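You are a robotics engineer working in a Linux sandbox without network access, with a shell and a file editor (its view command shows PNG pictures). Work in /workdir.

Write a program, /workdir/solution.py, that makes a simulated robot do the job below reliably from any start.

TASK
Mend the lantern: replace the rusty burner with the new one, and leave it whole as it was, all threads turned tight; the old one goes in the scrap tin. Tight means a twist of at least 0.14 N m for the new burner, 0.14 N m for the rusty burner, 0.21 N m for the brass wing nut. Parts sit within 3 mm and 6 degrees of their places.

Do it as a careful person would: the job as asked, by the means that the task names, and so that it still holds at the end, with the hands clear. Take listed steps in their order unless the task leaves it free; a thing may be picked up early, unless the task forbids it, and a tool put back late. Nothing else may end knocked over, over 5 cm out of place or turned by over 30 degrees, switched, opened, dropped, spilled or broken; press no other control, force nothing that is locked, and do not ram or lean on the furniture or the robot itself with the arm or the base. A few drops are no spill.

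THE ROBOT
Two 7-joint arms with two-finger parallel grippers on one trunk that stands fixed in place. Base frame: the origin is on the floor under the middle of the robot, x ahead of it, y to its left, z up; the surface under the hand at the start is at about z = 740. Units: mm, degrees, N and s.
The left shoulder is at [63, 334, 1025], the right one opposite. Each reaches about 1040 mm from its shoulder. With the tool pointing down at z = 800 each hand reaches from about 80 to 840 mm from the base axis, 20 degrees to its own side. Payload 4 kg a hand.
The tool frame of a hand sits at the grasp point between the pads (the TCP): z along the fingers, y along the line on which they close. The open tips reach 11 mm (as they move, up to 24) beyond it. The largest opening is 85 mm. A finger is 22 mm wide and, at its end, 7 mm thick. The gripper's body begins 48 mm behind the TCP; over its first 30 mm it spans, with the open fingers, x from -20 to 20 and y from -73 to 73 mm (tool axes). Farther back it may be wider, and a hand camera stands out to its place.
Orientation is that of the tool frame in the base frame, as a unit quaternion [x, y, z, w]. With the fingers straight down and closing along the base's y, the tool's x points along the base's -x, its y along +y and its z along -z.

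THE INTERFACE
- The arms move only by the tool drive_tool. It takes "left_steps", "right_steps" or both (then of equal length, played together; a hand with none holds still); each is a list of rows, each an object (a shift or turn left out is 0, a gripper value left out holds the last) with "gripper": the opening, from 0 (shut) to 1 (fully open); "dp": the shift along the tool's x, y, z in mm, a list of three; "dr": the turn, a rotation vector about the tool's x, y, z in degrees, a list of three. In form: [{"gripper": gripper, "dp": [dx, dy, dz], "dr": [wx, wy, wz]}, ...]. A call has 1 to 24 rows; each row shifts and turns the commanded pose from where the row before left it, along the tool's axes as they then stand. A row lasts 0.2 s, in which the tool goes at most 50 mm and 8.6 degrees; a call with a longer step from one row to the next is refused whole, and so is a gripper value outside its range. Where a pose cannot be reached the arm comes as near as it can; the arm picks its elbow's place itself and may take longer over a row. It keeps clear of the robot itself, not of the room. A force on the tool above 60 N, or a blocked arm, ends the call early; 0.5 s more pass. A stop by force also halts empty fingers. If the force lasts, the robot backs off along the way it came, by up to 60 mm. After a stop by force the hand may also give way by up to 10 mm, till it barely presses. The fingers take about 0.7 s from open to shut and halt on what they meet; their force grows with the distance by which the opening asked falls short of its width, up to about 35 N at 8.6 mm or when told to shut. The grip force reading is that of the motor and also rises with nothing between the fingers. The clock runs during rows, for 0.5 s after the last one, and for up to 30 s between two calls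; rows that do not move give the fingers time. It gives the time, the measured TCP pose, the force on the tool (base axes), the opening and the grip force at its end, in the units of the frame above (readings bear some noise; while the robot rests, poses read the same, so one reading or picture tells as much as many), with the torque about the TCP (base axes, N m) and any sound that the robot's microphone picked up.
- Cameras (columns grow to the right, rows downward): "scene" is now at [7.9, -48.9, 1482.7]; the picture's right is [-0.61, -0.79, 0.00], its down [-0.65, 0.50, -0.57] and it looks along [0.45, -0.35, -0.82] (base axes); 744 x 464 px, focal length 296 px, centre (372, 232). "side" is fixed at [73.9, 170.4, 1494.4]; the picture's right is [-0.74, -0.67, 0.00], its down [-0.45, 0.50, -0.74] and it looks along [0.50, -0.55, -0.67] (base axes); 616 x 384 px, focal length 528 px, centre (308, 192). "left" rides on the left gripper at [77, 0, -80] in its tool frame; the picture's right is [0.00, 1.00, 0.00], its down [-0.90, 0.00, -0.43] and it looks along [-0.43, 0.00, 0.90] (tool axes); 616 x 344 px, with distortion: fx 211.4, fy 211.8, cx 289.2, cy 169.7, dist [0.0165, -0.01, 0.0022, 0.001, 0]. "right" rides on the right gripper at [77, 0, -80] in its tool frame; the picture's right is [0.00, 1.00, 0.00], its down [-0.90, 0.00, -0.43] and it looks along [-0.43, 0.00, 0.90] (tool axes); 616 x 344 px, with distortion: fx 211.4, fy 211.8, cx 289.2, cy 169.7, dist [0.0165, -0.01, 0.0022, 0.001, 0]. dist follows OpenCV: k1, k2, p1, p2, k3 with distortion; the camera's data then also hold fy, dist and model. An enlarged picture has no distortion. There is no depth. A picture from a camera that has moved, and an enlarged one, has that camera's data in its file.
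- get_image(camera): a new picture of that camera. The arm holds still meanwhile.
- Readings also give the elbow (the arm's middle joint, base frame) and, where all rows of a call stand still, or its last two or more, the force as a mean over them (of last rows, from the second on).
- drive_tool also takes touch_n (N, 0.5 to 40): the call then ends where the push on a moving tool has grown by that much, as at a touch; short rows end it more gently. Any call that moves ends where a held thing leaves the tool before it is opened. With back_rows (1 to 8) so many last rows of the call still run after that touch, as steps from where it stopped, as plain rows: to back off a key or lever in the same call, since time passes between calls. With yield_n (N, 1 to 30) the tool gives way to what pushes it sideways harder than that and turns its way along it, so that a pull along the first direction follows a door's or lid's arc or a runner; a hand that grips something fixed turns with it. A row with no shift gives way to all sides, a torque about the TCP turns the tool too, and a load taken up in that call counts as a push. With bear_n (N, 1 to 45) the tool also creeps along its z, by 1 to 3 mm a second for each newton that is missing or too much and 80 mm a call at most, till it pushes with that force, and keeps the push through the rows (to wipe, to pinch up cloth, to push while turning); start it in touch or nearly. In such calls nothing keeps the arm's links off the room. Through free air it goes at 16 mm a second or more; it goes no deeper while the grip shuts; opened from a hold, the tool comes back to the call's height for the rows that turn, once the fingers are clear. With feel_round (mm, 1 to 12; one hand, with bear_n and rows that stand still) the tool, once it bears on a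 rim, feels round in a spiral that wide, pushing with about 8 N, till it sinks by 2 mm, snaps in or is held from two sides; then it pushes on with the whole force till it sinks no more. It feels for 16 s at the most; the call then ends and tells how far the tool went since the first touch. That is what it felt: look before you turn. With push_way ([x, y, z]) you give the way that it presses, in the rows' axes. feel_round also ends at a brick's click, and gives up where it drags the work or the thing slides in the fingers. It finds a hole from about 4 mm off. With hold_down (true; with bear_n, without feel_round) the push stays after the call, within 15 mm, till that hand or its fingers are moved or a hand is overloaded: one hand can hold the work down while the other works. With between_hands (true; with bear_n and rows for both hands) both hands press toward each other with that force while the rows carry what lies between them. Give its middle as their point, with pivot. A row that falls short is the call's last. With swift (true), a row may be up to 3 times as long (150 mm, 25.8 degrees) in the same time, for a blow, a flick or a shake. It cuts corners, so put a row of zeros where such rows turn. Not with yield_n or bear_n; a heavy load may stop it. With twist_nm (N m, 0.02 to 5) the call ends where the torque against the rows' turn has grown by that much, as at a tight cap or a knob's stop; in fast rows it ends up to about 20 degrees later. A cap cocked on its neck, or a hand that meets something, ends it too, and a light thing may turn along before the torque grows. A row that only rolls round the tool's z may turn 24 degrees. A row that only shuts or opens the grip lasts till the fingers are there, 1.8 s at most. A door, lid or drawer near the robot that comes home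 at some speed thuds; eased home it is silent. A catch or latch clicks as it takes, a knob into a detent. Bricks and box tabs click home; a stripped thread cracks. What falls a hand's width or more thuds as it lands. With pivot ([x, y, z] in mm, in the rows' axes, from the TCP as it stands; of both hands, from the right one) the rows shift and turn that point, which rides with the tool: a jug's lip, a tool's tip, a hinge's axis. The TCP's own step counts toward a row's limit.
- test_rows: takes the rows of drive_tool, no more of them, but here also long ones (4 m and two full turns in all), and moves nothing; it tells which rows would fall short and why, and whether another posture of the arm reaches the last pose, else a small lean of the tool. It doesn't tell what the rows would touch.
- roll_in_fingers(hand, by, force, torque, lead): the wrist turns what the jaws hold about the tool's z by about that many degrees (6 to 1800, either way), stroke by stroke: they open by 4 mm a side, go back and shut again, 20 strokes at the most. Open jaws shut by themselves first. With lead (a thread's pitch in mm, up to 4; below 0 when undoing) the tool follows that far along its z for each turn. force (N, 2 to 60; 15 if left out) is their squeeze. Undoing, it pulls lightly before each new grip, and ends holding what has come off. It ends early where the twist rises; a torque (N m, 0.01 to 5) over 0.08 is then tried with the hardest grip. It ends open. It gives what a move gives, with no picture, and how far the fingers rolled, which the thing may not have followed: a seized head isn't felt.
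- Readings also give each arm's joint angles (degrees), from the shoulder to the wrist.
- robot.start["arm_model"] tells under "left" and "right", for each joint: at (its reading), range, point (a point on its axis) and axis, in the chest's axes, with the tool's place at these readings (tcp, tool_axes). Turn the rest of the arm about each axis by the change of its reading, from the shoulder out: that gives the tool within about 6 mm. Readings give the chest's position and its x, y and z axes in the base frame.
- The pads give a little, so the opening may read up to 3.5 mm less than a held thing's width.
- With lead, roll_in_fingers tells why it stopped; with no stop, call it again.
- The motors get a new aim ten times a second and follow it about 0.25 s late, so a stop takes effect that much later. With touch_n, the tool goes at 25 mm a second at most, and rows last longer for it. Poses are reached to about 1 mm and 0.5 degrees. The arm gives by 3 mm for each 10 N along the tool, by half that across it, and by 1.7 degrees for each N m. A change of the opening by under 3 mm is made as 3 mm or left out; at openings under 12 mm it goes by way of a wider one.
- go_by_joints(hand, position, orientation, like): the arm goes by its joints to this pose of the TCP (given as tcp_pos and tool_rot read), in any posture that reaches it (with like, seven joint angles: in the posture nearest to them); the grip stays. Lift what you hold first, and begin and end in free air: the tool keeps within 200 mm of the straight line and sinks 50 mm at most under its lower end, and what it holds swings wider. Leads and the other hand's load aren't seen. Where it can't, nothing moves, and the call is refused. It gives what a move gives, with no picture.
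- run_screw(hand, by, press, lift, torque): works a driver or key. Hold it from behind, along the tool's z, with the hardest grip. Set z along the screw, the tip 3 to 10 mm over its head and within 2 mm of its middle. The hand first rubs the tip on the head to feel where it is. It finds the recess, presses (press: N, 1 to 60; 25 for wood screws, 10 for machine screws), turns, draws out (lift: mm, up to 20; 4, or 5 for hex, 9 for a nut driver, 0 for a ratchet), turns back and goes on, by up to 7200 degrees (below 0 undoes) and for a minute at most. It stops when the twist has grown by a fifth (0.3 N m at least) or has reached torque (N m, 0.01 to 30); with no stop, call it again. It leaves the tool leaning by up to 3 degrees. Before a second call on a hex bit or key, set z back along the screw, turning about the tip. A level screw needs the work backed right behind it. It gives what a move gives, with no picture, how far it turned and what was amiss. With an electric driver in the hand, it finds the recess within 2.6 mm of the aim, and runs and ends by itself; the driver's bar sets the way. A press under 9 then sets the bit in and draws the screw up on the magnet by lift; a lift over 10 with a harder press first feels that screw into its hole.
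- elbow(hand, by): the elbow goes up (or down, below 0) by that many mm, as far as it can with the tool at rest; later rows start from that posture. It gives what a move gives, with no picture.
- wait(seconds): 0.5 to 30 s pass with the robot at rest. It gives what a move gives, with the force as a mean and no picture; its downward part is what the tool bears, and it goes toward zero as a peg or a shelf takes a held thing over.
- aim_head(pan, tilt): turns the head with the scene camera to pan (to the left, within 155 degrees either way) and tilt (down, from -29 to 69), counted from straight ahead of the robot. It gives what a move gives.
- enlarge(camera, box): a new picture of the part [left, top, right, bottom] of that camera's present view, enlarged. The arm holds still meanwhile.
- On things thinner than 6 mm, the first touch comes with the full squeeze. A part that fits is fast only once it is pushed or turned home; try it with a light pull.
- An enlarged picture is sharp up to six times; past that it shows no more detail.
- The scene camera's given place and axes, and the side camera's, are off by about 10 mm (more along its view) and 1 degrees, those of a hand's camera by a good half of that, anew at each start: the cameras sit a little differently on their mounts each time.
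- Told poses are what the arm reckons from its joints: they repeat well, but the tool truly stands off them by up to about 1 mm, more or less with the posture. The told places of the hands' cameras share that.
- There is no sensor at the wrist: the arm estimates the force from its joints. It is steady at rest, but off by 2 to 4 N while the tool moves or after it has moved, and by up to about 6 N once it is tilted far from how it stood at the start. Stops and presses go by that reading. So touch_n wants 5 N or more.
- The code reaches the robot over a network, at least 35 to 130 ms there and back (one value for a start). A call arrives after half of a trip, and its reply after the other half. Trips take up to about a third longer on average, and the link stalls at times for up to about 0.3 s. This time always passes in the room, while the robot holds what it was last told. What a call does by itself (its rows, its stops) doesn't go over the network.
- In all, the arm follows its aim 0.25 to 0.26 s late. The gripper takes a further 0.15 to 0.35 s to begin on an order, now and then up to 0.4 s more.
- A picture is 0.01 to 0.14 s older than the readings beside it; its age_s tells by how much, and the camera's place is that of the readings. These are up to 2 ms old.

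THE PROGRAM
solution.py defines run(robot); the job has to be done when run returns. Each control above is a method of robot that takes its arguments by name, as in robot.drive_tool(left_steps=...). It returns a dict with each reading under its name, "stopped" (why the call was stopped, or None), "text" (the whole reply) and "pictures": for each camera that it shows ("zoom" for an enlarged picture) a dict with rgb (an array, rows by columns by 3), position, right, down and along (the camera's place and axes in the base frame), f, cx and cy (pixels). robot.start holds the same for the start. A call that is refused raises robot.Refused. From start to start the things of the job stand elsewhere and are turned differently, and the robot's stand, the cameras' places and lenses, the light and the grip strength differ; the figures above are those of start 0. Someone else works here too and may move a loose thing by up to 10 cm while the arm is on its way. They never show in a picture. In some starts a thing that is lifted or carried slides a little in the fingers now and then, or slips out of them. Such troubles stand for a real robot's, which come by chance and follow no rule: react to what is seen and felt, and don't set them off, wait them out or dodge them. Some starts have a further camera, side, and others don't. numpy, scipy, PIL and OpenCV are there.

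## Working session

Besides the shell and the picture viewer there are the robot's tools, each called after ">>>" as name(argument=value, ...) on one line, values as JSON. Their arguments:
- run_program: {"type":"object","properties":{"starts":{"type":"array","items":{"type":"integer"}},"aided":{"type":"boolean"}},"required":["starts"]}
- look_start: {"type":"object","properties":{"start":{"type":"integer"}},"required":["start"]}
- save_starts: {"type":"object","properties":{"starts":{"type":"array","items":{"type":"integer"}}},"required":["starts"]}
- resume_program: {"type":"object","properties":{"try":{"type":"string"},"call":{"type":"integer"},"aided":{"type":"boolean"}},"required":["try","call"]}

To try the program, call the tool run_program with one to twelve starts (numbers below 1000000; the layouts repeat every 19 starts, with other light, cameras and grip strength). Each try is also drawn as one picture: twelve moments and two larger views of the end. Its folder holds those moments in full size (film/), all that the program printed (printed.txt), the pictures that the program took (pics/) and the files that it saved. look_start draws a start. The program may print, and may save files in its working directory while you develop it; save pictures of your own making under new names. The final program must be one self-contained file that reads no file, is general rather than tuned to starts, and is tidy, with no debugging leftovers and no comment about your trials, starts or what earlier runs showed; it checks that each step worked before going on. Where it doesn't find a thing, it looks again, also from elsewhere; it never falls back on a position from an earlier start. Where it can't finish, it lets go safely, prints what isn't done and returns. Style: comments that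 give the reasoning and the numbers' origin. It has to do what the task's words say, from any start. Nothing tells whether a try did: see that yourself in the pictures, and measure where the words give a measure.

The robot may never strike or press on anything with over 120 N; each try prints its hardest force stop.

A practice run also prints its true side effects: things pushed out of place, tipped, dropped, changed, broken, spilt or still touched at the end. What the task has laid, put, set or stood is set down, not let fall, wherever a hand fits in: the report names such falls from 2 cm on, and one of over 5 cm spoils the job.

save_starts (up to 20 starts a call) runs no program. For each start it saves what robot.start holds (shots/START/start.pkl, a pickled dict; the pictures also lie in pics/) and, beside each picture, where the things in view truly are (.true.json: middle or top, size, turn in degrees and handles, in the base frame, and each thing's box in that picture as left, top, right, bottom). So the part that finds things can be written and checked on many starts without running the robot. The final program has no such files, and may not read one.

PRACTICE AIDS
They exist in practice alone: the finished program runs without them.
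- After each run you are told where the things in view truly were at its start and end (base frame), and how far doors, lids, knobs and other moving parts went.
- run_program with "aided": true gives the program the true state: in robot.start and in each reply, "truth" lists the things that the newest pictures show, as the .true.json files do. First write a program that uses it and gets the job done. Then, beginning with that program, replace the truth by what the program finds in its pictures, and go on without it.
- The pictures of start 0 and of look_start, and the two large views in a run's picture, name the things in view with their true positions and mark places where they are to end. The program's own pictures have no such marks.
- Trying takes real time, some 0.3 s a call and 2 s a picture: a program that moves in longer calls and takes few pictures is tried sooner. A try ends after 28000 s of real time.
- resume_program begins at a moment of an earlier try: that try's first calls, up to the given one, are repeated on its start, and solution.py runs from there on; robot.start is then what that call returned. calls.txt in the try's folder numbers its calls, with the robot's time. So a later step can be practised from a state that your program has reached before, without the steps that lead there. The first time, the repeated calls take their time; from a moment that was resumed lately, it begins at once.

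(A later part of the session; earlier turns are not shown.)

```bash
cd /workdir && sed -n 1000,1460p solution.py
```

```text
            stud = posed([STUD], frame((0, 0, -PARTS[name].seat[2])))
            stud = self.fit("lantern", stud, [seat], (0.6, 0.6, 0, 0, 0, 0), least=0.31)
            seat = seat if stud is None else stud
        return seat

    def in_hand(self):
        """Measures the held part, which can slide between the pads and swing about them. Tells whether it is seen."""
        scene, name = self.scene, self.scene.load
        part = PARTS[name]
        pads = frame((0, 0, part.pads))
        solids, believed = posed(SHAPES[part.shape], np.linalg.inv(pads)), self.hand.pose @ scene.in_hand @ pads
        view = self.look(posed(solids, believed) + posed(solids, shifted(believed, dz=-SLIDE)), 7)
        guesses = [shifted(view.tool @ scene.in_hand @ pads, dz=-slide) @ frame((0, y, 0))
                   for slide in (0, SLIDE / 2, SLIDE) for y in (0, -0.7, 0.7)]
        turns = {"hood": (4, 1.5, 1), "nut": (0, 0.3, 8)}.get(part.shape, (0.3, 0.3, 0))
        pose = self.fit(name, solids, guesses, (0.8, 0.4, 2.5, *turns), view)
        if pose is not None:
            scene.in_hand = between(view.tool, pose) @ np.linalg.inv(pads)
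        return pose is not None

    def cup_rises(self, height):
        """Whether the cup is seen about this high over its seat, rather than on it."""
        cup = self.scene.pose_of("cup")
        view = self.ready([self.look(posed(SHAPES["cup"], shifted(cup, dz=height / 2)), 10)], "cup")[0]
        low, high = (align(view, SHAPES["cup"], [shifted(cup, dz=z)], (0.7, 0.7, z / 7, 0, 0, 0))[1]
                     for z in (0, height))
        return high > low


# ---------------------------------------------------------------- carrying things about

WORK_PLACE = np.array([540.0, -140.0])   # both arms reach it with the elbows well bent
WORK_HEADING = -15.0                     # the posts' line there: the wrist's strokes stay in its range
HOLD_BEARING = 100.0                     # the left hand comes from its own side, between the posts
LEFT_TIP = frame((11, 0, 24))            # the corner of its shut fingers that presses, in its own axes
LEFT_REST = pointing_down((430, 260, 1080), HOLD_BEARING)
LOOKOUTS = [(480, -170), (450, -430), (430, 10), (600, -250)]       # each shows most of the bench
MARGIN = 15.0                            # kept round things in travel; the arm's lag cuts corners by less
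IN, OUT = -1, 1                          # the ways a thread is turned, seen from above
TRIES = 6                                # for each step of the job
LEANS = (58, -38)                        # any farther, the gripper's box or its camera would near the bench


class Carrier(Scene):
    """The right hand's work on the bench: finding, picking up, travelling and setting down."""

    def __init__(self, robot):
        super().__init__(robot)
        self.eye = Eye(self)
        self.work = WORK_PLACE

    def route(self, bends, goal, spin, step, body, obstacles):
        """Poses by way of the bends to above the goal, lifted no more than the things on the way ask for."""
        start = self.right.aim
        path = np.array([start[:2, 3], *bends, goal[:2, 3]])
        run = np.concatenate([[0], np.cumsum(np.linalg.norm(np.diff(path, axis=0), axis=1) + 1e-6)])
        count = max(math.ceil(run[-1] / step), len(line(start, goal, 1e9, spin)))
        lowest = min(start[2, 3], goal[2, 3])         # a load goes low, so that it can't fall far
        if not self.load and run[-1] > 30:            # an empty hand goes over any loose part, wherever it has been put
            lowest = max(start[2, 3], goal[2, 3], BENCH + 125)
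        poses, needs = [], []
        for share in np.linspace(0, 1, count + 1):
            pose = blend(start, goal, share, spin)
            pose[:3, 3] = [*(np.interp(share * run[-1], run, path[:, i]) for i in (0, 1)), lowest]
            level, above = gaps(apply(pose, body), obstacles)
            poses.append(pose)
            needs.append(lowest + np.max(MARGIN - above[level < MARGIN], initial=0))
        needs = np.array([max(needs[max(i - 1, 0):i + 2]) for i in range(len(needs))])
        needs[0], needs[-1] = max(needs[0], start[2, 3]), max(needs[-1], goal[2, 3])
        heights = np.minimum(np.maximum.accumulate(needs), np.maximum.accumulate(needs[::-1])[::-1])
        for pose, height in zip(poses, heights):
            pose[2, 3] = height
        return run[-1] * (1 + (heights.mean() - lowest) / 60) + 3 * (heights.max() - lowest), poses

    def travel(self, goal, opening=None):
        """Takes the right hand to a pose in free air, round or over what stands in the way."""
        hand = self.right
        if not self.load and abs(hand.read("joint angles")[4]) > 100:     # a lean has flipped the wrist over
            hand.rise_to(BENCH + 300)
            hand.unfold(pointing_down(hand.aim[:3, 3], hand.outward(hand.aim)))
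        spin, step = hand.spin_to(goal), 25.0 if self.load else 40.0
        body, obstacles, ways = hand_points(max(opening or 0, hand.width)), self.obstacles(), [[]]
        if self.load:
            body = np.vstack([body, apply(self.in_hand, corners(self.load)[::3]) + (0, 0, self.sag - SLIDE / 2)])
        if self.load and apart(hand.aim, goal) > 40:
            bends = [self.work + r * toward(WORK_HEADING + a) for r in (130, 220) for a in range(0, 360, 30)]
            ways += [[bend] for bend in bends if self.eye.room(bend) > 70]
        poses = min((self.route(way, goal, spin, step, body, obstacles) for way in ways), key=lambda r: r[0])[1]
        steps, last = [], hand.aim
        for pose in poses + [goal]:
            if not np.allclose(pose, last, atol=1e-3):
                steps += line(last, pose, step + 5, turn=8.4)
                last = pose
        swings = min(tilt_of(hand.aim), tilt_of(goal)) < 150 or (spin > 40 and not self.load)   # the elbow, outward
        high = [i + 1 for i, pose in enumerate(steps) if self.load and pose[2, 3] > goal[2, 3] + 25]
        halts = range(3, len(steps), 3) if swings else high[-1:]  # before a load comes down, the grip is checked
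        for first, last in zip([0, *halts], [*halts, None]):
            if hand.play(steps[first:last] or [None], opening):
                raise Trouble("the hand was stopped on its way")
            if swings:
                hand.lift_elbow()
        hand.arrive(goal)

    def strain(self, tool, opening, but=None):
        """How poor a low pose is for the right hand: infinite out of reach, large close to things.

        Nothing is known of the room beside the robot, so the arm had better point ahead, over the bench.
        """
        if not (self.right.reaches(tool) and self.right.reaches(shifted(tool, dz=55))):
            return math.inf
        points = apply(tool, hand_points(opening))
        clear = self.leeway(points, but)
        unknown = np.mean((self.eye.room(points) < 10) & (points[:, 2] < BENCH + 250))
        aside = max(0, -self.right.outward(tool) - 30)
        return 20 * max(0, 18 - clear) + 300 * unknown + 10 * aside + abs(wrap(heading_of(tool) - WORK_HEADING)) / 6

    def grip_on(self, name, pose, bearing, lean=0.0):
        """The tool's pose for a part standing at `pose`; a leaning hand turns about the pads' lower end."""
        part = PARTS[name]
        pad = tip_depth(part.width) - 4
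        point = pose[:3, 3] + UP * (part.grip - pad + abs(lean) / 12)
        return pointing_down(point, bearing, lean) @ frame((0, 0, -pad))

    def above(self, name, tool):
        """The pose over a grip, with the tips 10 mm clear of the part's top."""
        part = PARTS[name]
        return shifted(tool, dz=max(0, part.height - part.grip + tip_depth(part.opening) + 10))

    def choose_grip(self, name, pose, goal=None):
        """Bearing and lean for taking a part off the bench. The hand leans out only to reach far things."""
        part = PARTS[name]
        turns = (0, 180) if part.shape in ("nut", "hood") else range(0, 360, 15)

        def cost(choice):
            tool = self.grip_on(name, pose, *choice)
            then = 0 if goal is None else self.strain(goal @ between(pose, tool), part.opening, name)
            return self.strain(tool, part.opening + 8, name) + then + 6 * abs(choice[1])

        best = min(((heading_of(pose) + turn, lean) for turn in turns for lean in (0, 8, -8, 16, -16, 25, -25)),
                   key=cost)
        if cost(best) == math.inf:
            raise Trouble(f"the {part.label} is out of reach")
        return best

    # ------------------------------------------------------------ the left hand steps aside

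    def ease_off(self):
        """The press has taken the commanded pose 20 mm or so below the tool: up till it is gone, and a little more."""
        hand = self.left
        for _ in range(8):
            if hand.read("wrist_force")[2] < 7:
                break
            hand.rise(7, 4)
        hand.rise(5, 5)
        hand.aim = hand.pose

    def release_hold(self):
        hand = self.left
        if self.hold is not None:
            self.right.rise_to(BENCH + 240)
            self.ease_off()
            hand.move(shifted(hand.aim, *(100 * toward(HOLD_BEARING)), 100), 20)
            hand.move(LEFT_REST)
            hand.lift_elbow()
            self.hold = None

    # ------------------------------------------------------------ finding

    def look_round(self, place, height=1100.0, solids=()):
        """Four pictures from over a place, a quarter turn of the wrist apart."""
        hand = self.right
        out = np.subtract(place, hand.shoulder[:2])
        place = hand.shoulder[:2] + out * min(1, 615 / length(out))
        first = 135 if hand.read("joint angles")[6] > 0 else -135
        views = []
        for i in range(4):
            point = place + (-1) ** i * 25 * toward(azimuth(out) + 90)
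            self.travel(pointing_down((*point, height), azimuth(out) + first * (1 - 2 * i / 3)), 85)
            views.append(self.eye.look(solids, 25))
        hand.lift_elbow()
        return views

    def sightings(self, name):
        """Places where a lost thing shows, first close by and then from elsewhere, each with how it rests there.

        The rest is None for a patch of its colour in no known pose, which may lean or lie on something. Of a small
        part only the likeliest patch is visited: the next ones are other people's things, whose height isn't known.
        """
        hand, small = self.right, PARTS[name].shape in FALLS
        hand.rise_to(BENCH + 200)
        self.travel(pointing_down(hand.aim[:3, 3], heading_of(hand.aim)), 85)
        for lookout in (None, *LOOKOUTS):
            views = self.look_round(lookout) if lookout else [self.eye.look()]
            if lookout and small:         # if the tin has been moved, its rust would pass for a burner
                self.at["tin"] = next(self.eye.candidates(views, "tin"), self.at["tin"])
            for place in self.eye.candidates(views, name):
                if small and not (self.eye.lone(place) and (lookout or apart(place, views[0].tool) < 250)):
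                    continue
                with contextlib.suppress(Trouble):    # a patch that can't be reached is passed over
                    if place[2, 3] <= BENCH + TIN_FLOOR:
                        self.travel(self.viewpoint(name, place))
                        yield from self.eye.at_rest(name, place)
                if small:
                    if lookout and self.eye.room(place[:2, 3]) > 15:
                        yield place, None
                    break
            if name == "rusty":           # in the tin only its outline tells
                floor = shifted(self.at["tin"], dz=TIN_FLOOR)
                self.travel(self.viewpoint(name, floor))
                yield from self.eye.at_rest(name, *(floor @ frame((x, y, 0)) for x in (-30, 0, 30) for y in (-15, 15)))
            self.release_hold()           # the left hand may hide it, and is in the way of what follows

    def viewpoint(self, name, place):
        """Over a place, with the open hand and what it looks at clear of all that is known."""
        over = shifted(self.above(name, self.grip_on(name, place, *self.choose_grip(name, place))), dz=20)
        while self.leeway(apply(over, np.vstack([hand_points(85), (0, 0, 20 + PARTS[name].height)]))) < 8:
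            over = shifted(over, dz=10)
        return over

    def search(self, name):
        """Finds a thing that isn't where it was believed to be, and sees to it that it stands free."""
        heading = heading_of(self.at.get(name, np.eye(4)))
        self.forget(name)
        for _ in range(10):
            for place, rest in self.sightings(name):
                if rest == STANDING and self.stands_free(name, place):
                    self.at[name] = facing(place, heading)
                    return
                if self.tend(name, place, rest):
                    break
            else:
                raise Stuck(f"the {PARTS[name].label} is not to be found")
        raise Stuck(f"the {PARTS[name].label} can't be stood up")

    def stands_free(self, name, pose):
        if name in ("lantern", "tin"):
            return True
        grip = self.grip_on(name, pose, *self.choose_grip(name, pose))
        return self.leeway(apply(grip, hand_points(PARTS[name].opening + 8))) > 3

    def confirm(self, name):
        """Measures the thing under the hand. Tells whether it was there; if not, it has now been found elsewhere."""
        if self.eye.on_bench(name):
            return True
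        self.search(name)
        return False

    # ------------------------------------------------------------ picking up and setting down

    def close_on(self, name, tool):
        """From above a part: down round it and shut. Tells whether the grip reads as it should."""
        hand, part = self.right, PARTS[name]
        hand.move(self.above(name, tool), 15)
        hand.trim()
        blocked = hand.play(line(self.above(name, tool), tool, 5), touch_n=10)
        if not blocked and abs(hand.shut() - part.width) < 2.5:
            return True
        hand.open(part.opening)
        hand.move(self.above(name, tool), 10)
        return False

    def take(self, name, pose):
        """Notes that the part at `pose` is now in the fingers, which have drawn it to their middle."""
        tool = self.right.pose
        if name != "lantern":             # its y is counted along the fingers' line
            pose = spun(pose, heading_of(tool) - heading_of(pose))
        self.forget(name)
        self.load, self.in_hand = name, between(tool, pose)
        self.in_hand[1, 3] -= apply(self.in_hand, (0, 0, PARTS[name].pads))[1]
        self.right.holding = self.right.width

    def let_go(self, opening):
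        self.load = None
        self.right.open(opening)

    def pick_up(self, name, goal=None):
        """Lifts a part off the bench. The last look is from just above it, since it may be moved meanwhile."""
        part = PARTS[name]
        self.right.lift_elbow()
        for _ in range(6):
            before = self.at[name]
            bearing, lean = self.choose_grip(name, before, goal)
            self.travel(self.above(name, self.grip_on(name, before, bearing, lean)), part.opening + 8)
            if not self.confirm(name):
                continue
            pose = self.at[name]
            turned = wrap(heading_of(pose) - heading_of(before), 180) if part.shape in ("nut", "hood") else 0
            if abs(turned) < 15 and self.close_on(name, self.grip_on(name, pose, bearing + turned, lean)):
                self.take(name, pose)
                self.right.rise(SLIDE + 4, 5)
                return pose
        raise Trouble(f"could not grip the {part.label}")

    def spots_for(self, name, spacing):
        """Places on the bench, and how poor each is: the open hand wants room all round, and the arm easy reach."""
        need = 95 if name == "hood" else 65
        things = np.vstack([self.obstacles(), (*self.work, 90, 0)])
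        spots = np.array([(x, y, 0) for x in range(300, 660, spacing) for y in range(-720, 60, spacing)], float)
        free = np.minimum(gaps(spots, things)[0].min(axis=1) - 12, self.eye.room(spots))
        ahead, aside = (spots[:, :2] - self.right.shoulder[:2]).T
        reach = np.hypot(ahead, aside)
        far = (reach < 290) | (reach > 620) | (-aside > 0.6 * ahead) | (spots[:, 1] > self.work[1] + 95)
        return spots[:, :2], 20 * np.maximum(0, need - free) + 1000 * far

    def heading_for(self, goal):
        """The goal for the load, turned as suits the hand best."""
        opening = PARTS[self.load].opening + 8
        return min((spun(goal, turn) for turn in range(0, 360, 15)),
                   key=lambda pose: self.strain(pose @ np.linalg.inv(self.in_hand), opening))

    def set_down(self, goal):
        """Carries the load to `goal`, lowers it till it touches, lets go and sees that it stands there."""
        hand, name = self.right, self.load
        self.travel(shifted(goal @ np.linalg.inv(self.in_hand), dz=self.sag + 4))
        doubt = 5 if name != "lantern" and self.sag == SLIDE and self.eye.in_hand() else self.sag + 4
        tool = goal @ np.linalg.inv(self.in_hand)
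        hand.move(shifted(tool, dz=doubt + 1), 3)
        if not hand.move(shifted(tool, dz=-8), 2, touch_n=6) or hand.pose[2, 3] > tool[2, 3] + doubt:
            hand.move(shifted(tool, dz=self.sag + 9), 5)
            self.eye.shun(goal[:2, 3])
            raise Trouble(f"the {PARTS[name].label} does not come to rest")
        self.at[name] = upright(self.pose_of(name)[:2, 3], heading_of(self.pose_of(name)), goal[2, 3])
        self.let_go(PARTS[name].opening + 4)
        hand.move(self.above(name, hand.aim), 15)
        self.confirm(name)

    def park(self):
        spots, costs = self.spots_for(self.load, 10)
        spot = spots[np.argmin(costs + np.linalg.norm(spots - self.work - PARTS[self.load].spot, axis=1))]
        self.set_down(self.heading_for(upright(spot, WORK_HEADING)))

    # ------------------------------------------------------------ toppled parts

    def pinch(self, name, place, rest, turn=90, lean=LEANS[0]):
        """The tool's pose for a lying part, with the pads' lowest edge or corner right under the pinched point."""
        fall = FALLS[PARTS[name].shape]
        point = apply(place @ lying(name, *rest), (0, 0, fall.pinch)) if turn % 180 == 90 else place[:3, 3] + 10 * UP
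        point[2] = max(point[2] - 14, BENCH + 0.5)
        corner = frame((11 * (lean > 0), 0, -tip_depth(fall.width)))
        return pointing_down(point, heading_of(place) + turn, lean) @ corner

    def lay_down(self):
        """Lowers the load, however it is held, straight down till it touches, and lets go."""
        hand = self.right
        if hand.holding:
            hand.rise(BENCH - 5 - apply(hand.aim, hand_points(hand.width))[:, 2].min(), 2, touch_n=6)
        self.let_go(hand.width + 16)

    def tend(self, name, place, rest):
        """One go at a part that doesn't stand free. Tells whether it may now lie differently."""
        self.release_hold()
        with contextlib.suppress(Trouble):
            toppled = rest not in (None, STANDING)
            if toppled and (self.press_wings(name, place, rest) or self.turn_over(name, place, rest)):
                return True
            if name == "rusty" and self.in_tin(place[:3, 3]):
                self.at[name] = place
                raise Stuck("the rusty burner has fallen into the tin where no grip fits round it")
            return self.fetch(name, place, measured=bool(rest))
        return True

    def fetch(self, name, place, measured):
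        """Grips a part any way it comes and lays it on free bench. Tells whether there was something to grip."""
        hand, part = self.right, PARTS[name]
        if not measured:                  # looks from four sides cancel the error that its unknown height makes
            seen = self.eye.candidates(self.look_round(place[:2, 3], 1000), name)
            place = next((pose for pose in seen if apart(pose, place) < 40), None)
            if place is None:
                return False
        opening = min(85, 2 * part.radius + 24)

        def way_in(bearing, lean):
            tool = pointing_down(place[:3, 3], bearing, lean)
            return [tool @ frame((0, 0, -tip_depth(opening) - back)) for back in (140, 100, 70, 40, 15, 0)]

        def cost(way):                    # the fingers should shut on nothing else, least of all on the tin's wall
            inside = self.in_tin(apply(way[-1], [(0, y * opening / 2, tip_depth(opening)) for y in (-1, 1)]))
            return sum(self.strain(tool, opening) for tool in way) + self.strain(way[-2], 10) \
                + 12 * (180 - tilt_of(way[0])) + 5000 * (inside[0] != inside[1])

        ways = [way_in(bearing, lean) for bearing in range(0, 360, 15) for lean in (0, 15, -15, 30, -30)]
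        over, *_, tool = min(ways, key=cost)
        self.travel(over, opening)
        hand.move(tool, 4, touch_n=6)
        swing = tip_depth(part.width) - tip_depth(opening)        # the tips go forward as they shut
        hand.move(hand.aim @ frame((0, 0, -swing - 1)), 4)
        if hand.shut() < 6:               # no part is that thin, but a stud or the tin's wall is
            hand.open(opening)
            hand.move(over, 15)
            return False
        self.load, self.in_hand, hand.holding = name, frame((0, 0, part.height / 2 + 10), (180, 0, 0)), hand.width
        try:
            hand.move(over, 8)
            spots, costs = self.spots_for(name, 30)
            spot = spots[np.argmin(costs + np.linalg.norm(spots - place[:2, 3], axis=1) / 3)]
            goals = [pointing_down((*spot, BENCH + part.height + 45), bearing) for bearing in range(0, 360, 30)]
            self.travel(min(goals, key=lambda goal: self.strain(shifted(goal, dz=-part.height), opening)))
        finally:
            self.lay_down()
        return True

    def press_wings(self, name, place, rest):
        """A nut on its side has one wing in the air and would flip in a pinch. The shut tips press both wings down,
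        along the arc on which they swing about the barrel's edge. Tells whether that was done."""
        ways = [[place @ pointing_down((0, y, z + tip_depth(0)), turn) for y, z in ((-9, 25), (-9, 12), (-16, 4))]
                for turn in (0, 180)]
        over, high, low = min(ways, key=lambda way: self.strain(way[-1], 0))
        if name not in NUTS or not rest[1] or self.strain(low, 0) > 200:
            return False
        self.travel(over, 0)
        self.right.play(line(over, high, 3) + line(high, low, 1.5), touch_n=8)
        return True

    def turn_over(self, name, place, rest):
        """Tips a lying part back by about a quarter turn, from one lean of the hand to the other.

        Let go near upright, it settles on its foot; one that was upside down comes to lie on its side. Where the
        leaning hand has no room, the part is only moved, as it lies, to where there is. Tells whether either was done.
        """
        hand, part = self.right, PARTS[name]
        opening, lift = FALLS[part.shape].width + 16, part.radius + 10

        def effort(tool):                 # a steep lean is easy only in the arm's own plane
            return self.strain(tool, opening) + abs(hand.wrist_angle(tool)) * (180 - tilt_of(tool)) / 12

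        if rest[0] == 180:                # upside down it is alike from the other side, or from all sides
            across = hand.outward(place) - 90
            place = spun(place, across - heading_of(place)) if part.round else facing(place, across)
        spots, costs = self.spots_for(name, 30)
        goals = [(upright(spot, heading), cost) for spot, cost in zip(spots, costs - costs.min()) if cost < 500
                 for heading in range(0, 360, 15)]
        next_pinch = between(place, self.pinch(name, place, rest))
        elsewhere = 150 + min(1000, *(cost + effort(goal @ next_pinch) for goal, cost in goals))
        ways = [(90, LEANS[0])] + [(turn, 0) for turn in range(-90, 270, 30 if part.radius < 20 else 180)]
        turn, lean = min(ways, key=lambda way: effort(self.pinch(name, place, rest, *way))
                         + elsewhere * (not way[1]) + abs(wrap(way[0] - 90, 180)) + abs(wrap(way[0] - 90)) / 3)
        tool = self.pinch(name, place, rest, turn, lean)
        if not hand.reaches(tool) or self.leeway(apply(tool, hand_points(opening))) < 4:
            return False
        self.travel(shifted(tool, dz=2 * lift), opening)
        solids = posed(SHAPES[part.shape], lying(name, *rest))
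        place = self.eye.fit(name, solids, [place], (1.5, 1.5, 0, 0, 0, 2), least=0.25)
        if place is None:
            raise Trouble(f"the {part.label} has rolled on")
        tool = self.pinch(name, place, rest, turn, lean)
        hand.play(line(shifted(tool, dz=2 * lift), tool, 4), touch_n=8)
        widest = FALLS[part.shape].width + 2 if turn % 180 == 90 else opening     # or it has caught something more
        if not 2 < hand.shut() < widest:
            hand.open(opening)
            raise Trouble(f"no grip on the lying {part.label}")
        self.load, self.in_hand, hand.holding = name, between(hand.pose, place @ lying(name, *rest)), hand.width
        if lean:
            rest = (max(0, rest[0] - LEANS[0] + LEANS[1]), rest[1])
            next_pinch = between(place, self.pinch(name, place, rest))
        held = lying(name, *rest) @ np.linalg.inv(self.in_hand)
        try:
            hand.rise(lift, 5)
            goal = min(goals, key=lambda goal: goal[1] + apart(goal[0], place) / 10 + effort(goal[0] @ held)
                       + (rest[0] > 45 and min(effort(goal[0] @ next_pinch), 150 if lean else 1000)))[0]
            self.travel(shifted(goal @ held, dz=lift))
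        finally:
```

```bash
cd /workdir && sed -n 1460,1898p solution.py
```

```text
        finally:
            self.lay_down()
        return True


# ---------------------------------------------------------------- the job

class Job(Carrier):
    def __init__(self, robot):
        super().__init__(robot)
        self.home = None                  # where the lantern stood
        self.engaged = {name: PARTS[name].thread.run for name in (*NUTS, "rusty")}     # degrees screwed in

    # ------------------------------------------------------------ getting ready

    def survey(self):
        """Finds the lantern, sets the camera right by it, and then finds the rest."""
        self.left.unfold(LEFT_REST)
        spot = pointing_down((*LOOKOUTS[0], 1100), 0)
        self.right.unfold(spun(spot, self.right.outward(spot) + math.copysign(135, self.right.read("joint angles")[6])))
        for lookout in LOOKOUTS:
            views = self.look_round(lookout)
            self.eye.map_bench(views)
            if any(self.calibrate_on(pose) for pose in self.eye.candidates(views, "lantern")):
                break
        else:
            raise Stuck("the lantern is not to be found")
        for name in ("tin", "new"):
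            self.at[name] = next(self.eye.candidates(views, name), None)
            if self.at[name] is None:
                self.forget(name)
                self.search(name)
        self.eye.map_bench(views)
        self.choose_work_place()

    def calibrate_on(self, pose):
        self.at["lantern"] = facing(pose, WORK_HEADING)
        if self.eye.calibrate(self.look_round(pose[:2, 3], 1000, posed(self.shape_of("lantern"), pose))):
            return True
        self.forget("lantern")
        return False

    def choose_work_place(self):
        """Free bench for the tank and, to its left, for the low camera of the hand that holds it."""
        tin = placed(outline("tin"), self.at["tin"])

        def cost(place):
            points = np.array([(*(place + r * toward(HOLD_BEARING)), 0) for r in (0, 100, 160, 220)])
            free = np.minimum(gaps(points, tin)[0].min(axis=1), self.eye.room(points))
            return length(place - WORK_PLACE) + 10 * np.maximum(0, (115, 50, 50, 50) - free).sum()

        self.work = min((WORK_PLACE + (x, y) for x in range(-80, 41, 10) for y in range(-120, 121, 10)), key=cost)

    def carry_lantern(self, goal):
        """Moves the whole lantern by its cap, just over the bench."""
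        def there():
            return apart(self.at["lantern"], goal) < 8 and abs(wrap(self.posts - heading_of(goal))) < 4

        if not there():
            stood = self.pick_up("lantern", goal)
            self.home = stood if self.home is None else self.home
            self.set_down(goal)
        if not there():
            raise Trouble("the lantern does not get to its place")

    # ------------------------------------------------------------ the left hand

    def press_pose(self, radius):
        """The shut left fingers on the tank's top, which is flat enough up to 50 mm from its middle.

        They lean in at 30 degrees with the camera underneath, which leaves the room between the posts to the
        right hand.
        """
        top = BENCH + np.interp(radius, [20, 50], [41.5, 37.5])
        tip = np.append(self.at["lantern"][:2, 3] + radius * toward(HOLD_BEARING), top)
        return pointing_down(tip, HOLD_BEARING, -60) @ np.linalg.inv(LEFT_TIP)

    def hold_down(self, radius):
        """Presses on the tank, so that the threads can't turn the lantern. The right hand's camera is over it."""
        hand = self.left
        if self.hold is None:
            outside = shifted(self.press_pose(radius), *(80 * toward(HOLD_BEARING)), 70)
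            hand.move(shifted(outside, dz=110), opening=0)
            hand.lift_elbow()
            hand.move(outside, 25)
            hand.arrive(outside)
            self.hold = hand.pose
        else:
            self.ease_off()
        self.measure_lantern()
        press = self.press_pose(radius)
        hand.move(shifted(press, dz=9), 20)
        touched = hand.move(shifted(press, dz=-8), 2, touch_n=6)
        self.hold = hand.pose
        if not touched or abs(hand.pose[2, 3] - press[2, 3]) > 6:
            self.release_hold()
            raise Trouble("the left hand does not find the tank's top")
        how = dict(bear_n=32, hold_down=True, push_way=(-UP @ press[:3, :3]).round(3).tolist())
        idle = np.array(hand.read("wrist_force"))
        hand.play([None] * 5, **how)
        for _ in range(2):                # the arm gives unevenly and would shove the tank sideways: ease that off
            drag = (hand.read("wrist_force") - idle)[:2]
            if length(drag) > 4:
                hand.play([shifted(hand.aim, *(0.35 * drag)), None, None], **how)

    def keep_hold(self, thread):
        """Holds the lantern down, anew if the push has faded or the tips aren't where a thread wants them."""
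        radius = apart(self.left.pose @ LEFT_TIP, self.at["lantern"])
        if self.hold is None or self.left.read("wrist_force")[2] < 18 or (thread and abs(radius - thread.hold) > 2.5):
            self.hold_down((thread or BURNER).hold)
            self.measure_lantern()

    # ------------------------------------------------------------ threads

    def stroke_back(self, name, angle):
        """Lets go, swings the wrist back and grips again, nearer to where the part has drawn the hand."""
        hand, part = self.right, PARTS[name]
        lift = part.thread.lift if angle else 0
        high = shifted(hand.aim, *(hand.pose - hand.aim)[:2, 3] / 2)
        high[2, 3] = self.seat_of(name)[2, 3] + part.thread.level(self.engaged[name]) + part.grip + lift
        swing = hand.rolls(high, angle)
        steps = [None, *swing, None, *line(swing[-1], shifted(swing[-1], dz=-lift), 12)] if lift else swing
        hand.holding = 0.0
        hand.play([part.opening, high, *steps, None, 0.0])
        if abs(hand.width - part.width) > 2.5:
            raise Trouble(f"lost the grip on the {part.label}")

    def bearing_on(self, name):
        """The hand's bearing, counted from the posts' line."""
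        thread = PARTS[name].thread
        middle = (thread.low + thread.high) / 2
        return middle + wrap(heading_of(self.right.aim) - self.posts - middle)

    def turn(self, name, angle, pace, **options):
        """Turns the gripped part, following its thread's lead. Returns why it stopped."""
        hand, thread = self.right, PARTS[name].thread
        before, engaged = self.bearing_on(name), self.engaged[name]
        stopped = hand.roll(angle, thread.level(engaged - angle) - thread.level(engaged), pace, **options)
        self.engaged[name] -= self.bearing_on(name) - before
        if self.left.read("wrist_force")[2] < 15:
            raise Trouble("the lantern has slipped from under the left hand")
        return stopped

    def stroke(self, name, way, pace, **options):
        """Turns the part IN or OUT as far as the wrist may, after swinging back if it is there already."""
        thread = PARTS[name].thread
        start, end = (thread.low, thread.high)[::way]
        if (end - self.bearing_on(name)) * way < 20:
            self.stroke_back(name, start - end)
        return self.turn(name, end - self.bearing_on(name), pace, **options)

    def comes_free(self):
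        """A light pull: a thread that still holds stops it within 3 mm."""
        hand = self.right
        start = hand.aim
        if hand.rise(8, 2, touch_n=8):
            hand.move(start, 3)
            return False
        return True

    def unscrew(self, name):
        """Turns the gripped part off its thread. The first stroke, against the tight thread, is a slow one."""
        hand, part = self.right, PARTS[name]
        free, pace = self.engaged[name] < 200 and self.comes_free(), 12
        while not free and self.engaged[name] < 200:  # a thread that has barely caught can't be turned back
            if self.stroke(name, IN, pace, twist_nm=0.4):
                break
        while not free:
            if self.engaged[name] < -1400:
                raise Trouble(f"the {part.label} does not come off")
            self.stroke(name, OUT, pace)
            free, pace = self.engaged[name] < 100 and self.comes_free(), 23
        self.take(name, upright(hand.pose[:2, 3], 0, hand.pose[2, 3] - part.grip))
        hand.rise(part.hover - 7, 5)
        hand.lift_elbow()

    def screw_home(self, name):
        """Turns the held part, which rests on its thread's mouth, till it is tight.

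        A stroke ends where the twist has grown by 0.4 N m, about twice what is asked. Some of that is the arm's own
        friction, so a last 14 degrees follow; the twist that goes away as the fingers open is then the thread's.
        """
        hand, part = self.right, PARTS[name]
        thread, last_pull = part.thread, -math.inf
        self.load, self.fitted[name], self.engaged[name] = None, frame(part.seat), 0.0
        hand.holding = 0.0
        while self.engaged[name] < thread.run + 900:
            if not self.stroke(name, IN, 23 if self.engaged[name] < thread.run - 300 else 10, twist_nm=0.4):
                continue
            again = self.engaged[name] - last_pull < 25
            if self.bearing_on(name) < thread.low + 12 and not thread.lift:
                self.stroke_back(name, 60)
            self.turn(name, -14, 5)
            last_pull, twist = self.engaged[name], hand.read("wrist_torque")[2]
            hand.open(part.opening)
            if again or abs(twist - hand.read("wrist_torque")[2]) > 0.25:
                if self.engaged[name] < 0.87 * thread.run:
                    raise Trouble(f"the {part.label} binds before it is home")
                return
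            self.stroke_back(name, 0)
        self.engaged[name] = 0.0
        raise Trouble(f"the {part.label} does not get tight")

    # ------------------------------------------------------------ parts on the lantern

    def clear_of(self, name):
        """Lifts the open fingers off a part on the lantern; between the posts they first turn well clear of those."""
        hand = self.right
        if PARTS[name].thread is BURNER and length(between(self.seat_of(name), hand.aim)[:3, 3]) < 60:
            hand.roll(-35 - self.bearing_on(name))
        hand.move(self.above(name, hand.aim), 12)

    def measure_lantern(self):
        if not self.eye.on_bench("lantern") and not self.eye.on_bench("lantern", rough=True):
            self.release_hold()
            self.search("lantern")
            raise Trouble("the lantern has been moved")

    def hover(self, name):
        """Goes above a part's seat. From along the posts' line, the near post would hide the middle."""
        part = PARTS[name]
        self.right.lift_elbow()
        tool = self.grip_on(name, self.seat_of(name), self.posts - 32 * part.round)
        self.travel(self.above(name, tool), part.opening)

    def go_over(self, name):
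        self.hover(name)
        self.measure_lantern()
        self.keep_hold(PARTS[name].thread)

    def take_off(self, name):
        hand, part = self.right, PARTS[name]
        self.go_over(name)
        if not self.eye.on_lantern(name):
            raise Trouble(f"the {part.label} is not on its seat")
        pose, bearing = self.pose_of(name), heading_of(hand.aim)
        if part.thread:
            pose[2, 3] = self.seat_of(name)[2, 3] + part.thread.level(self.engaged[name])
        if not part.round:
            bearing = heading_of(facing(pose, self.posts + 60 * (name in NUTS)))
        tool = self.grip_on(name, pose, bearing)
        if abs(hand.spin_to(tool)) > 8:
            hand.roll(hand.spin_to(tool))
        if not self.close_on(name, tool):
            raise Trouble(f"no grip on the {part.label}")
        if part.thread:
            self.unscrew(name)
        else:
            self.take(name, pose)
            if name == "globe":
                self.shed_cup()
            hand.move(shifted(tool, dz=part.hover + 6), 4)

    def shed_cup(self):
        """The cup tends to cling to the globe; wagging it against the burner, which it rings, strips it off."""
        base = self.right.aim
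        for _ in range(4):
            self.right.play([shifted(base, dz=z) @ frame((0, y, 0)) for y, z in
                             ((0, 3), (6, 3), (6, 5), (-6, 5), (-6, 7), (6, 7), (6, 9), (0, 9))])
            if not self.eye.cup_rises(7):
                return
        self.right.move(base, 3)
        self.fitted["globe"] = frame(PARTS["globe"].seat)
        self.let_go(PARTS["globe"].opening)
        raise Trouble("the cup clings to the globe")

    def tool_for(self, seat):
        """The tool's pose that has the load on this seat. A thread starts at the high end of the wrist's stroke."""
        part = PARTS[self.load]
        bearing = self.posts + (part.thread.high if part.thread else -32 * part.round)
        if not part.round and not part.thread:
            return facing(seat, bearing) @ np.linalg.inv(self.in_hand)
        return spun(seat, bearing - heading_of(seat @ np.linalg.inv(self.in_hand))) @ np.linalg.inv(self.in_hand)

    def held_true(self):
        """Whether the load sits in the fingers as a straight grip leaves it. Only so does it go between the posts."""
        part = PARTS[self.load]
        return 180 - tilt_of(self.in_hand) < (3 if part.thread else 7) and abs(self.in_hand[2, 3] - part.grip) < 4 \
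            and abs(self.right.width - part.width) < 2.5

    def put_on(self):
        """Lowers the load onto its seat or its thread's mouth. The height at the touch tells whether it went in."""
        hand, name = self.right, self.load
        part = PARTS[name]
        mouth = part.thread.level(0) if part.thread else 0
        if not self.held_true():
            raise Trouble(f"the {part.label} is held askew")
        self.travel(shifted(self.tool_for(self.seat_of(name)), dz=part.hover + 10))
        for attempt in range(3):
            if not (self.eye.in_hand() and self.held_true()):
                raise Trouble(f"the {part.label} has shifted in the fingers")
            tool = self.tool_for(self.eye.seat(name))
            hand.move(shifted(tool, dz=part.hover), 3)
            hand.trim()
            hand.play(line(shifted(tool, dz=part.hover), shifted(tool, dz=mouth - 5), 2), touch_n=6)
            if hand.pose[2, 3] - tool[2, 3] - mouth > 2.3 and (attempt or name in NUTS):
                hand.play([None] * 3, bear_n=8, feel_round=3)
            if abs(hand.pose[2, 3] - tool[2, 3] - mouth) < 2.3:
                return
            hand.rise(2)                  # takes the push off
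            if part.thread and not self.comes_free():         # it had slid in the fingers, and its thread has caught
                self.engaged[name] = 0.0
                self.stroke_back(name, 0)
                return
            hand.move(shifted(hand.aim, dz=tool[2, 3] + part.hover + 10 - hand.aim[2, 3]), 4)
        raise Trouble(f"the {part.label} does not go on")

    def refit(self):
        name = self.load
        part = PARTS[name]
        self.put_on()
        if part.thread:
            self.screw_home(name)
        else:
            self.fitted[name] = frame(part.seat)
            self.let_go(part.opening)
        self.clear_of(name)
        self.measure_lantern()
        if not self.eye.on_lantern(name) or length(self.fitted[name][:3, 3] - part.seat) > 2.5:
            raise Trouble(f"the {part.label} does not sit in its place")

    def scrap(self):
        """Sets the load down in the middle of the tin, after a look at the tin from just over its rim."""
        for _ in range(3):
            goal = self.heading_for(shifted(self.at["tin"], dz=TIN_FLOOR))
            self.travel(shifted(goal @ np.linalg.inv(self.in_hand), dz=50))
            if self.eye.on_bench("tin"):
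                goal[:2, 3] = self.at["tin"][:2, 3]
                self.set_down(goal)
                return
            self.at["tin"] = next(self.eye.candidates([self.eye.look()], "tin"), self.at["tin"])
        self.park()
        self.search("tin")
        raise Trouble("the scrap tin was not in its place")

    # ------------------------------------------------------------ the whole job

    def put_down(self):
        if self.load == "lantern":
            self.set_down(upright(self.pose_of("lantern")[:2, 3], heading_of(self.pose_of("lantern"))))
        else:
            self.park()

    def recover(self, name):
        """After a mishap: frees the hand and finds out where the part is."""
        hand = self.right
        dropped = self.load not in (None, "lantern") and not hand.holding
        over_seat = dropped and apart(hand.pose, self.seat_of(name)) < 70
        if hand.holding:
            self.put_down()
        elif self.load == "lantern":      # it was only just over the bench
            self.at[name] = upright(self.pose_of(name)[:2, 3], heading_of(self.pose_of(name)))
        self.let_go(max(PARTS[name].opening, hand.width))
        self.clear_of(name)
        if name in self.fitted:
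            self.go_over(name)
            if self.eye.on_lantern(name):
                return
        elif over_seat:                   # it may have fallen onto its seat
            self.hover(name)
            if self.eye.on_lantern(name):
                self.engaged[name] = 0.0
                return
        if name == "lantern" or name not in self.at:
            self.search(name)

    def persist(self, name, step):
        """Does a step with a part; after a mishap it starts over from where the part is. Tells whether it is done."""
        for attempt in range(TRIES):
            try:
                if attempt:
                    self.recover(name)
                step()
                return True
            except Stuck as cause:
                if isinstance(cause, Trouble) and attempt < TRIES - 1:
                    continue
                if name != "rusty" or name in self.fitted or self.load:
                    raise
                print(f"Going on, though {cause}.")       # it is out of the lantern, which can still be mended
                return name in self.at and self.in_tin(self.at[name][:3, 3])

    def move_part(self, name, deliver):
        if name in self.fitted:
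            self.take_off(name)
        else:
            if deliver == self.refit:
                self.go_over(name)
            self.pick_up(name)
        deliver()

    def draw_near(self):
        self.carry_lantern(upright(self.work, WORK_HEADING))

    def put_back(self):
        self.release_hold()
        if self.home is not None:
            self.carry_lantern(self.home)

    def steps(self):
        """The new burner is parked first: that clears the place of work and brings it within easy reach."""
        def each(names, wording, deliver):
            return {wording.format(PARTS[name].label): (name, functools.partial(self.move_part, name, deliver))
                    for name in names}

        return {**each(["new"], "put the {} ready", self.park),
                "draw the lantern near": ("lantern", self.draw_near),
                **each([*NUTS, "hood", "globe", "cup"], "take the {} off", self.park),
                **each(["rusty"], "put the {} in the scrap tin", self.scrap),
                **each(["new", "cup", "globe", "hood", *NUTS], "fit the {}", self.refit),
                "put the lantern back": ("lantern", self.put_back)}

    def stand_clear(self):
        """Sets down whatever is held and lifts both hands away, as far as that can be done."""
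        hand = self.right
        with contextlib.suppress(Stuck):
            if hand.holding:
                self.put_down()
        with contextlib.suppress(Stuck):
            self.lay_down()
        with contextlib.suppress(Stuck):
            hand.rise_to(BENCH + 270)
            self.release_hold()


def run(robot):
    job = Job(robot)
    to_do = job.steps()
    try:
        job.survey()
        for wording, (name, step) in list(to_do.items()):
            if job.persist(name, step):
                del to_do[wording]
    except Stuck as cause:
        print(f"Stopped: {cause}.")
    finally:
        job.stand_clear()
        print(f"Not done: {'; '.join(to_do)}." if to_do else
              "The lantern is whole again with the new burner in it, and the rusty one is in the scrap tin.")
```

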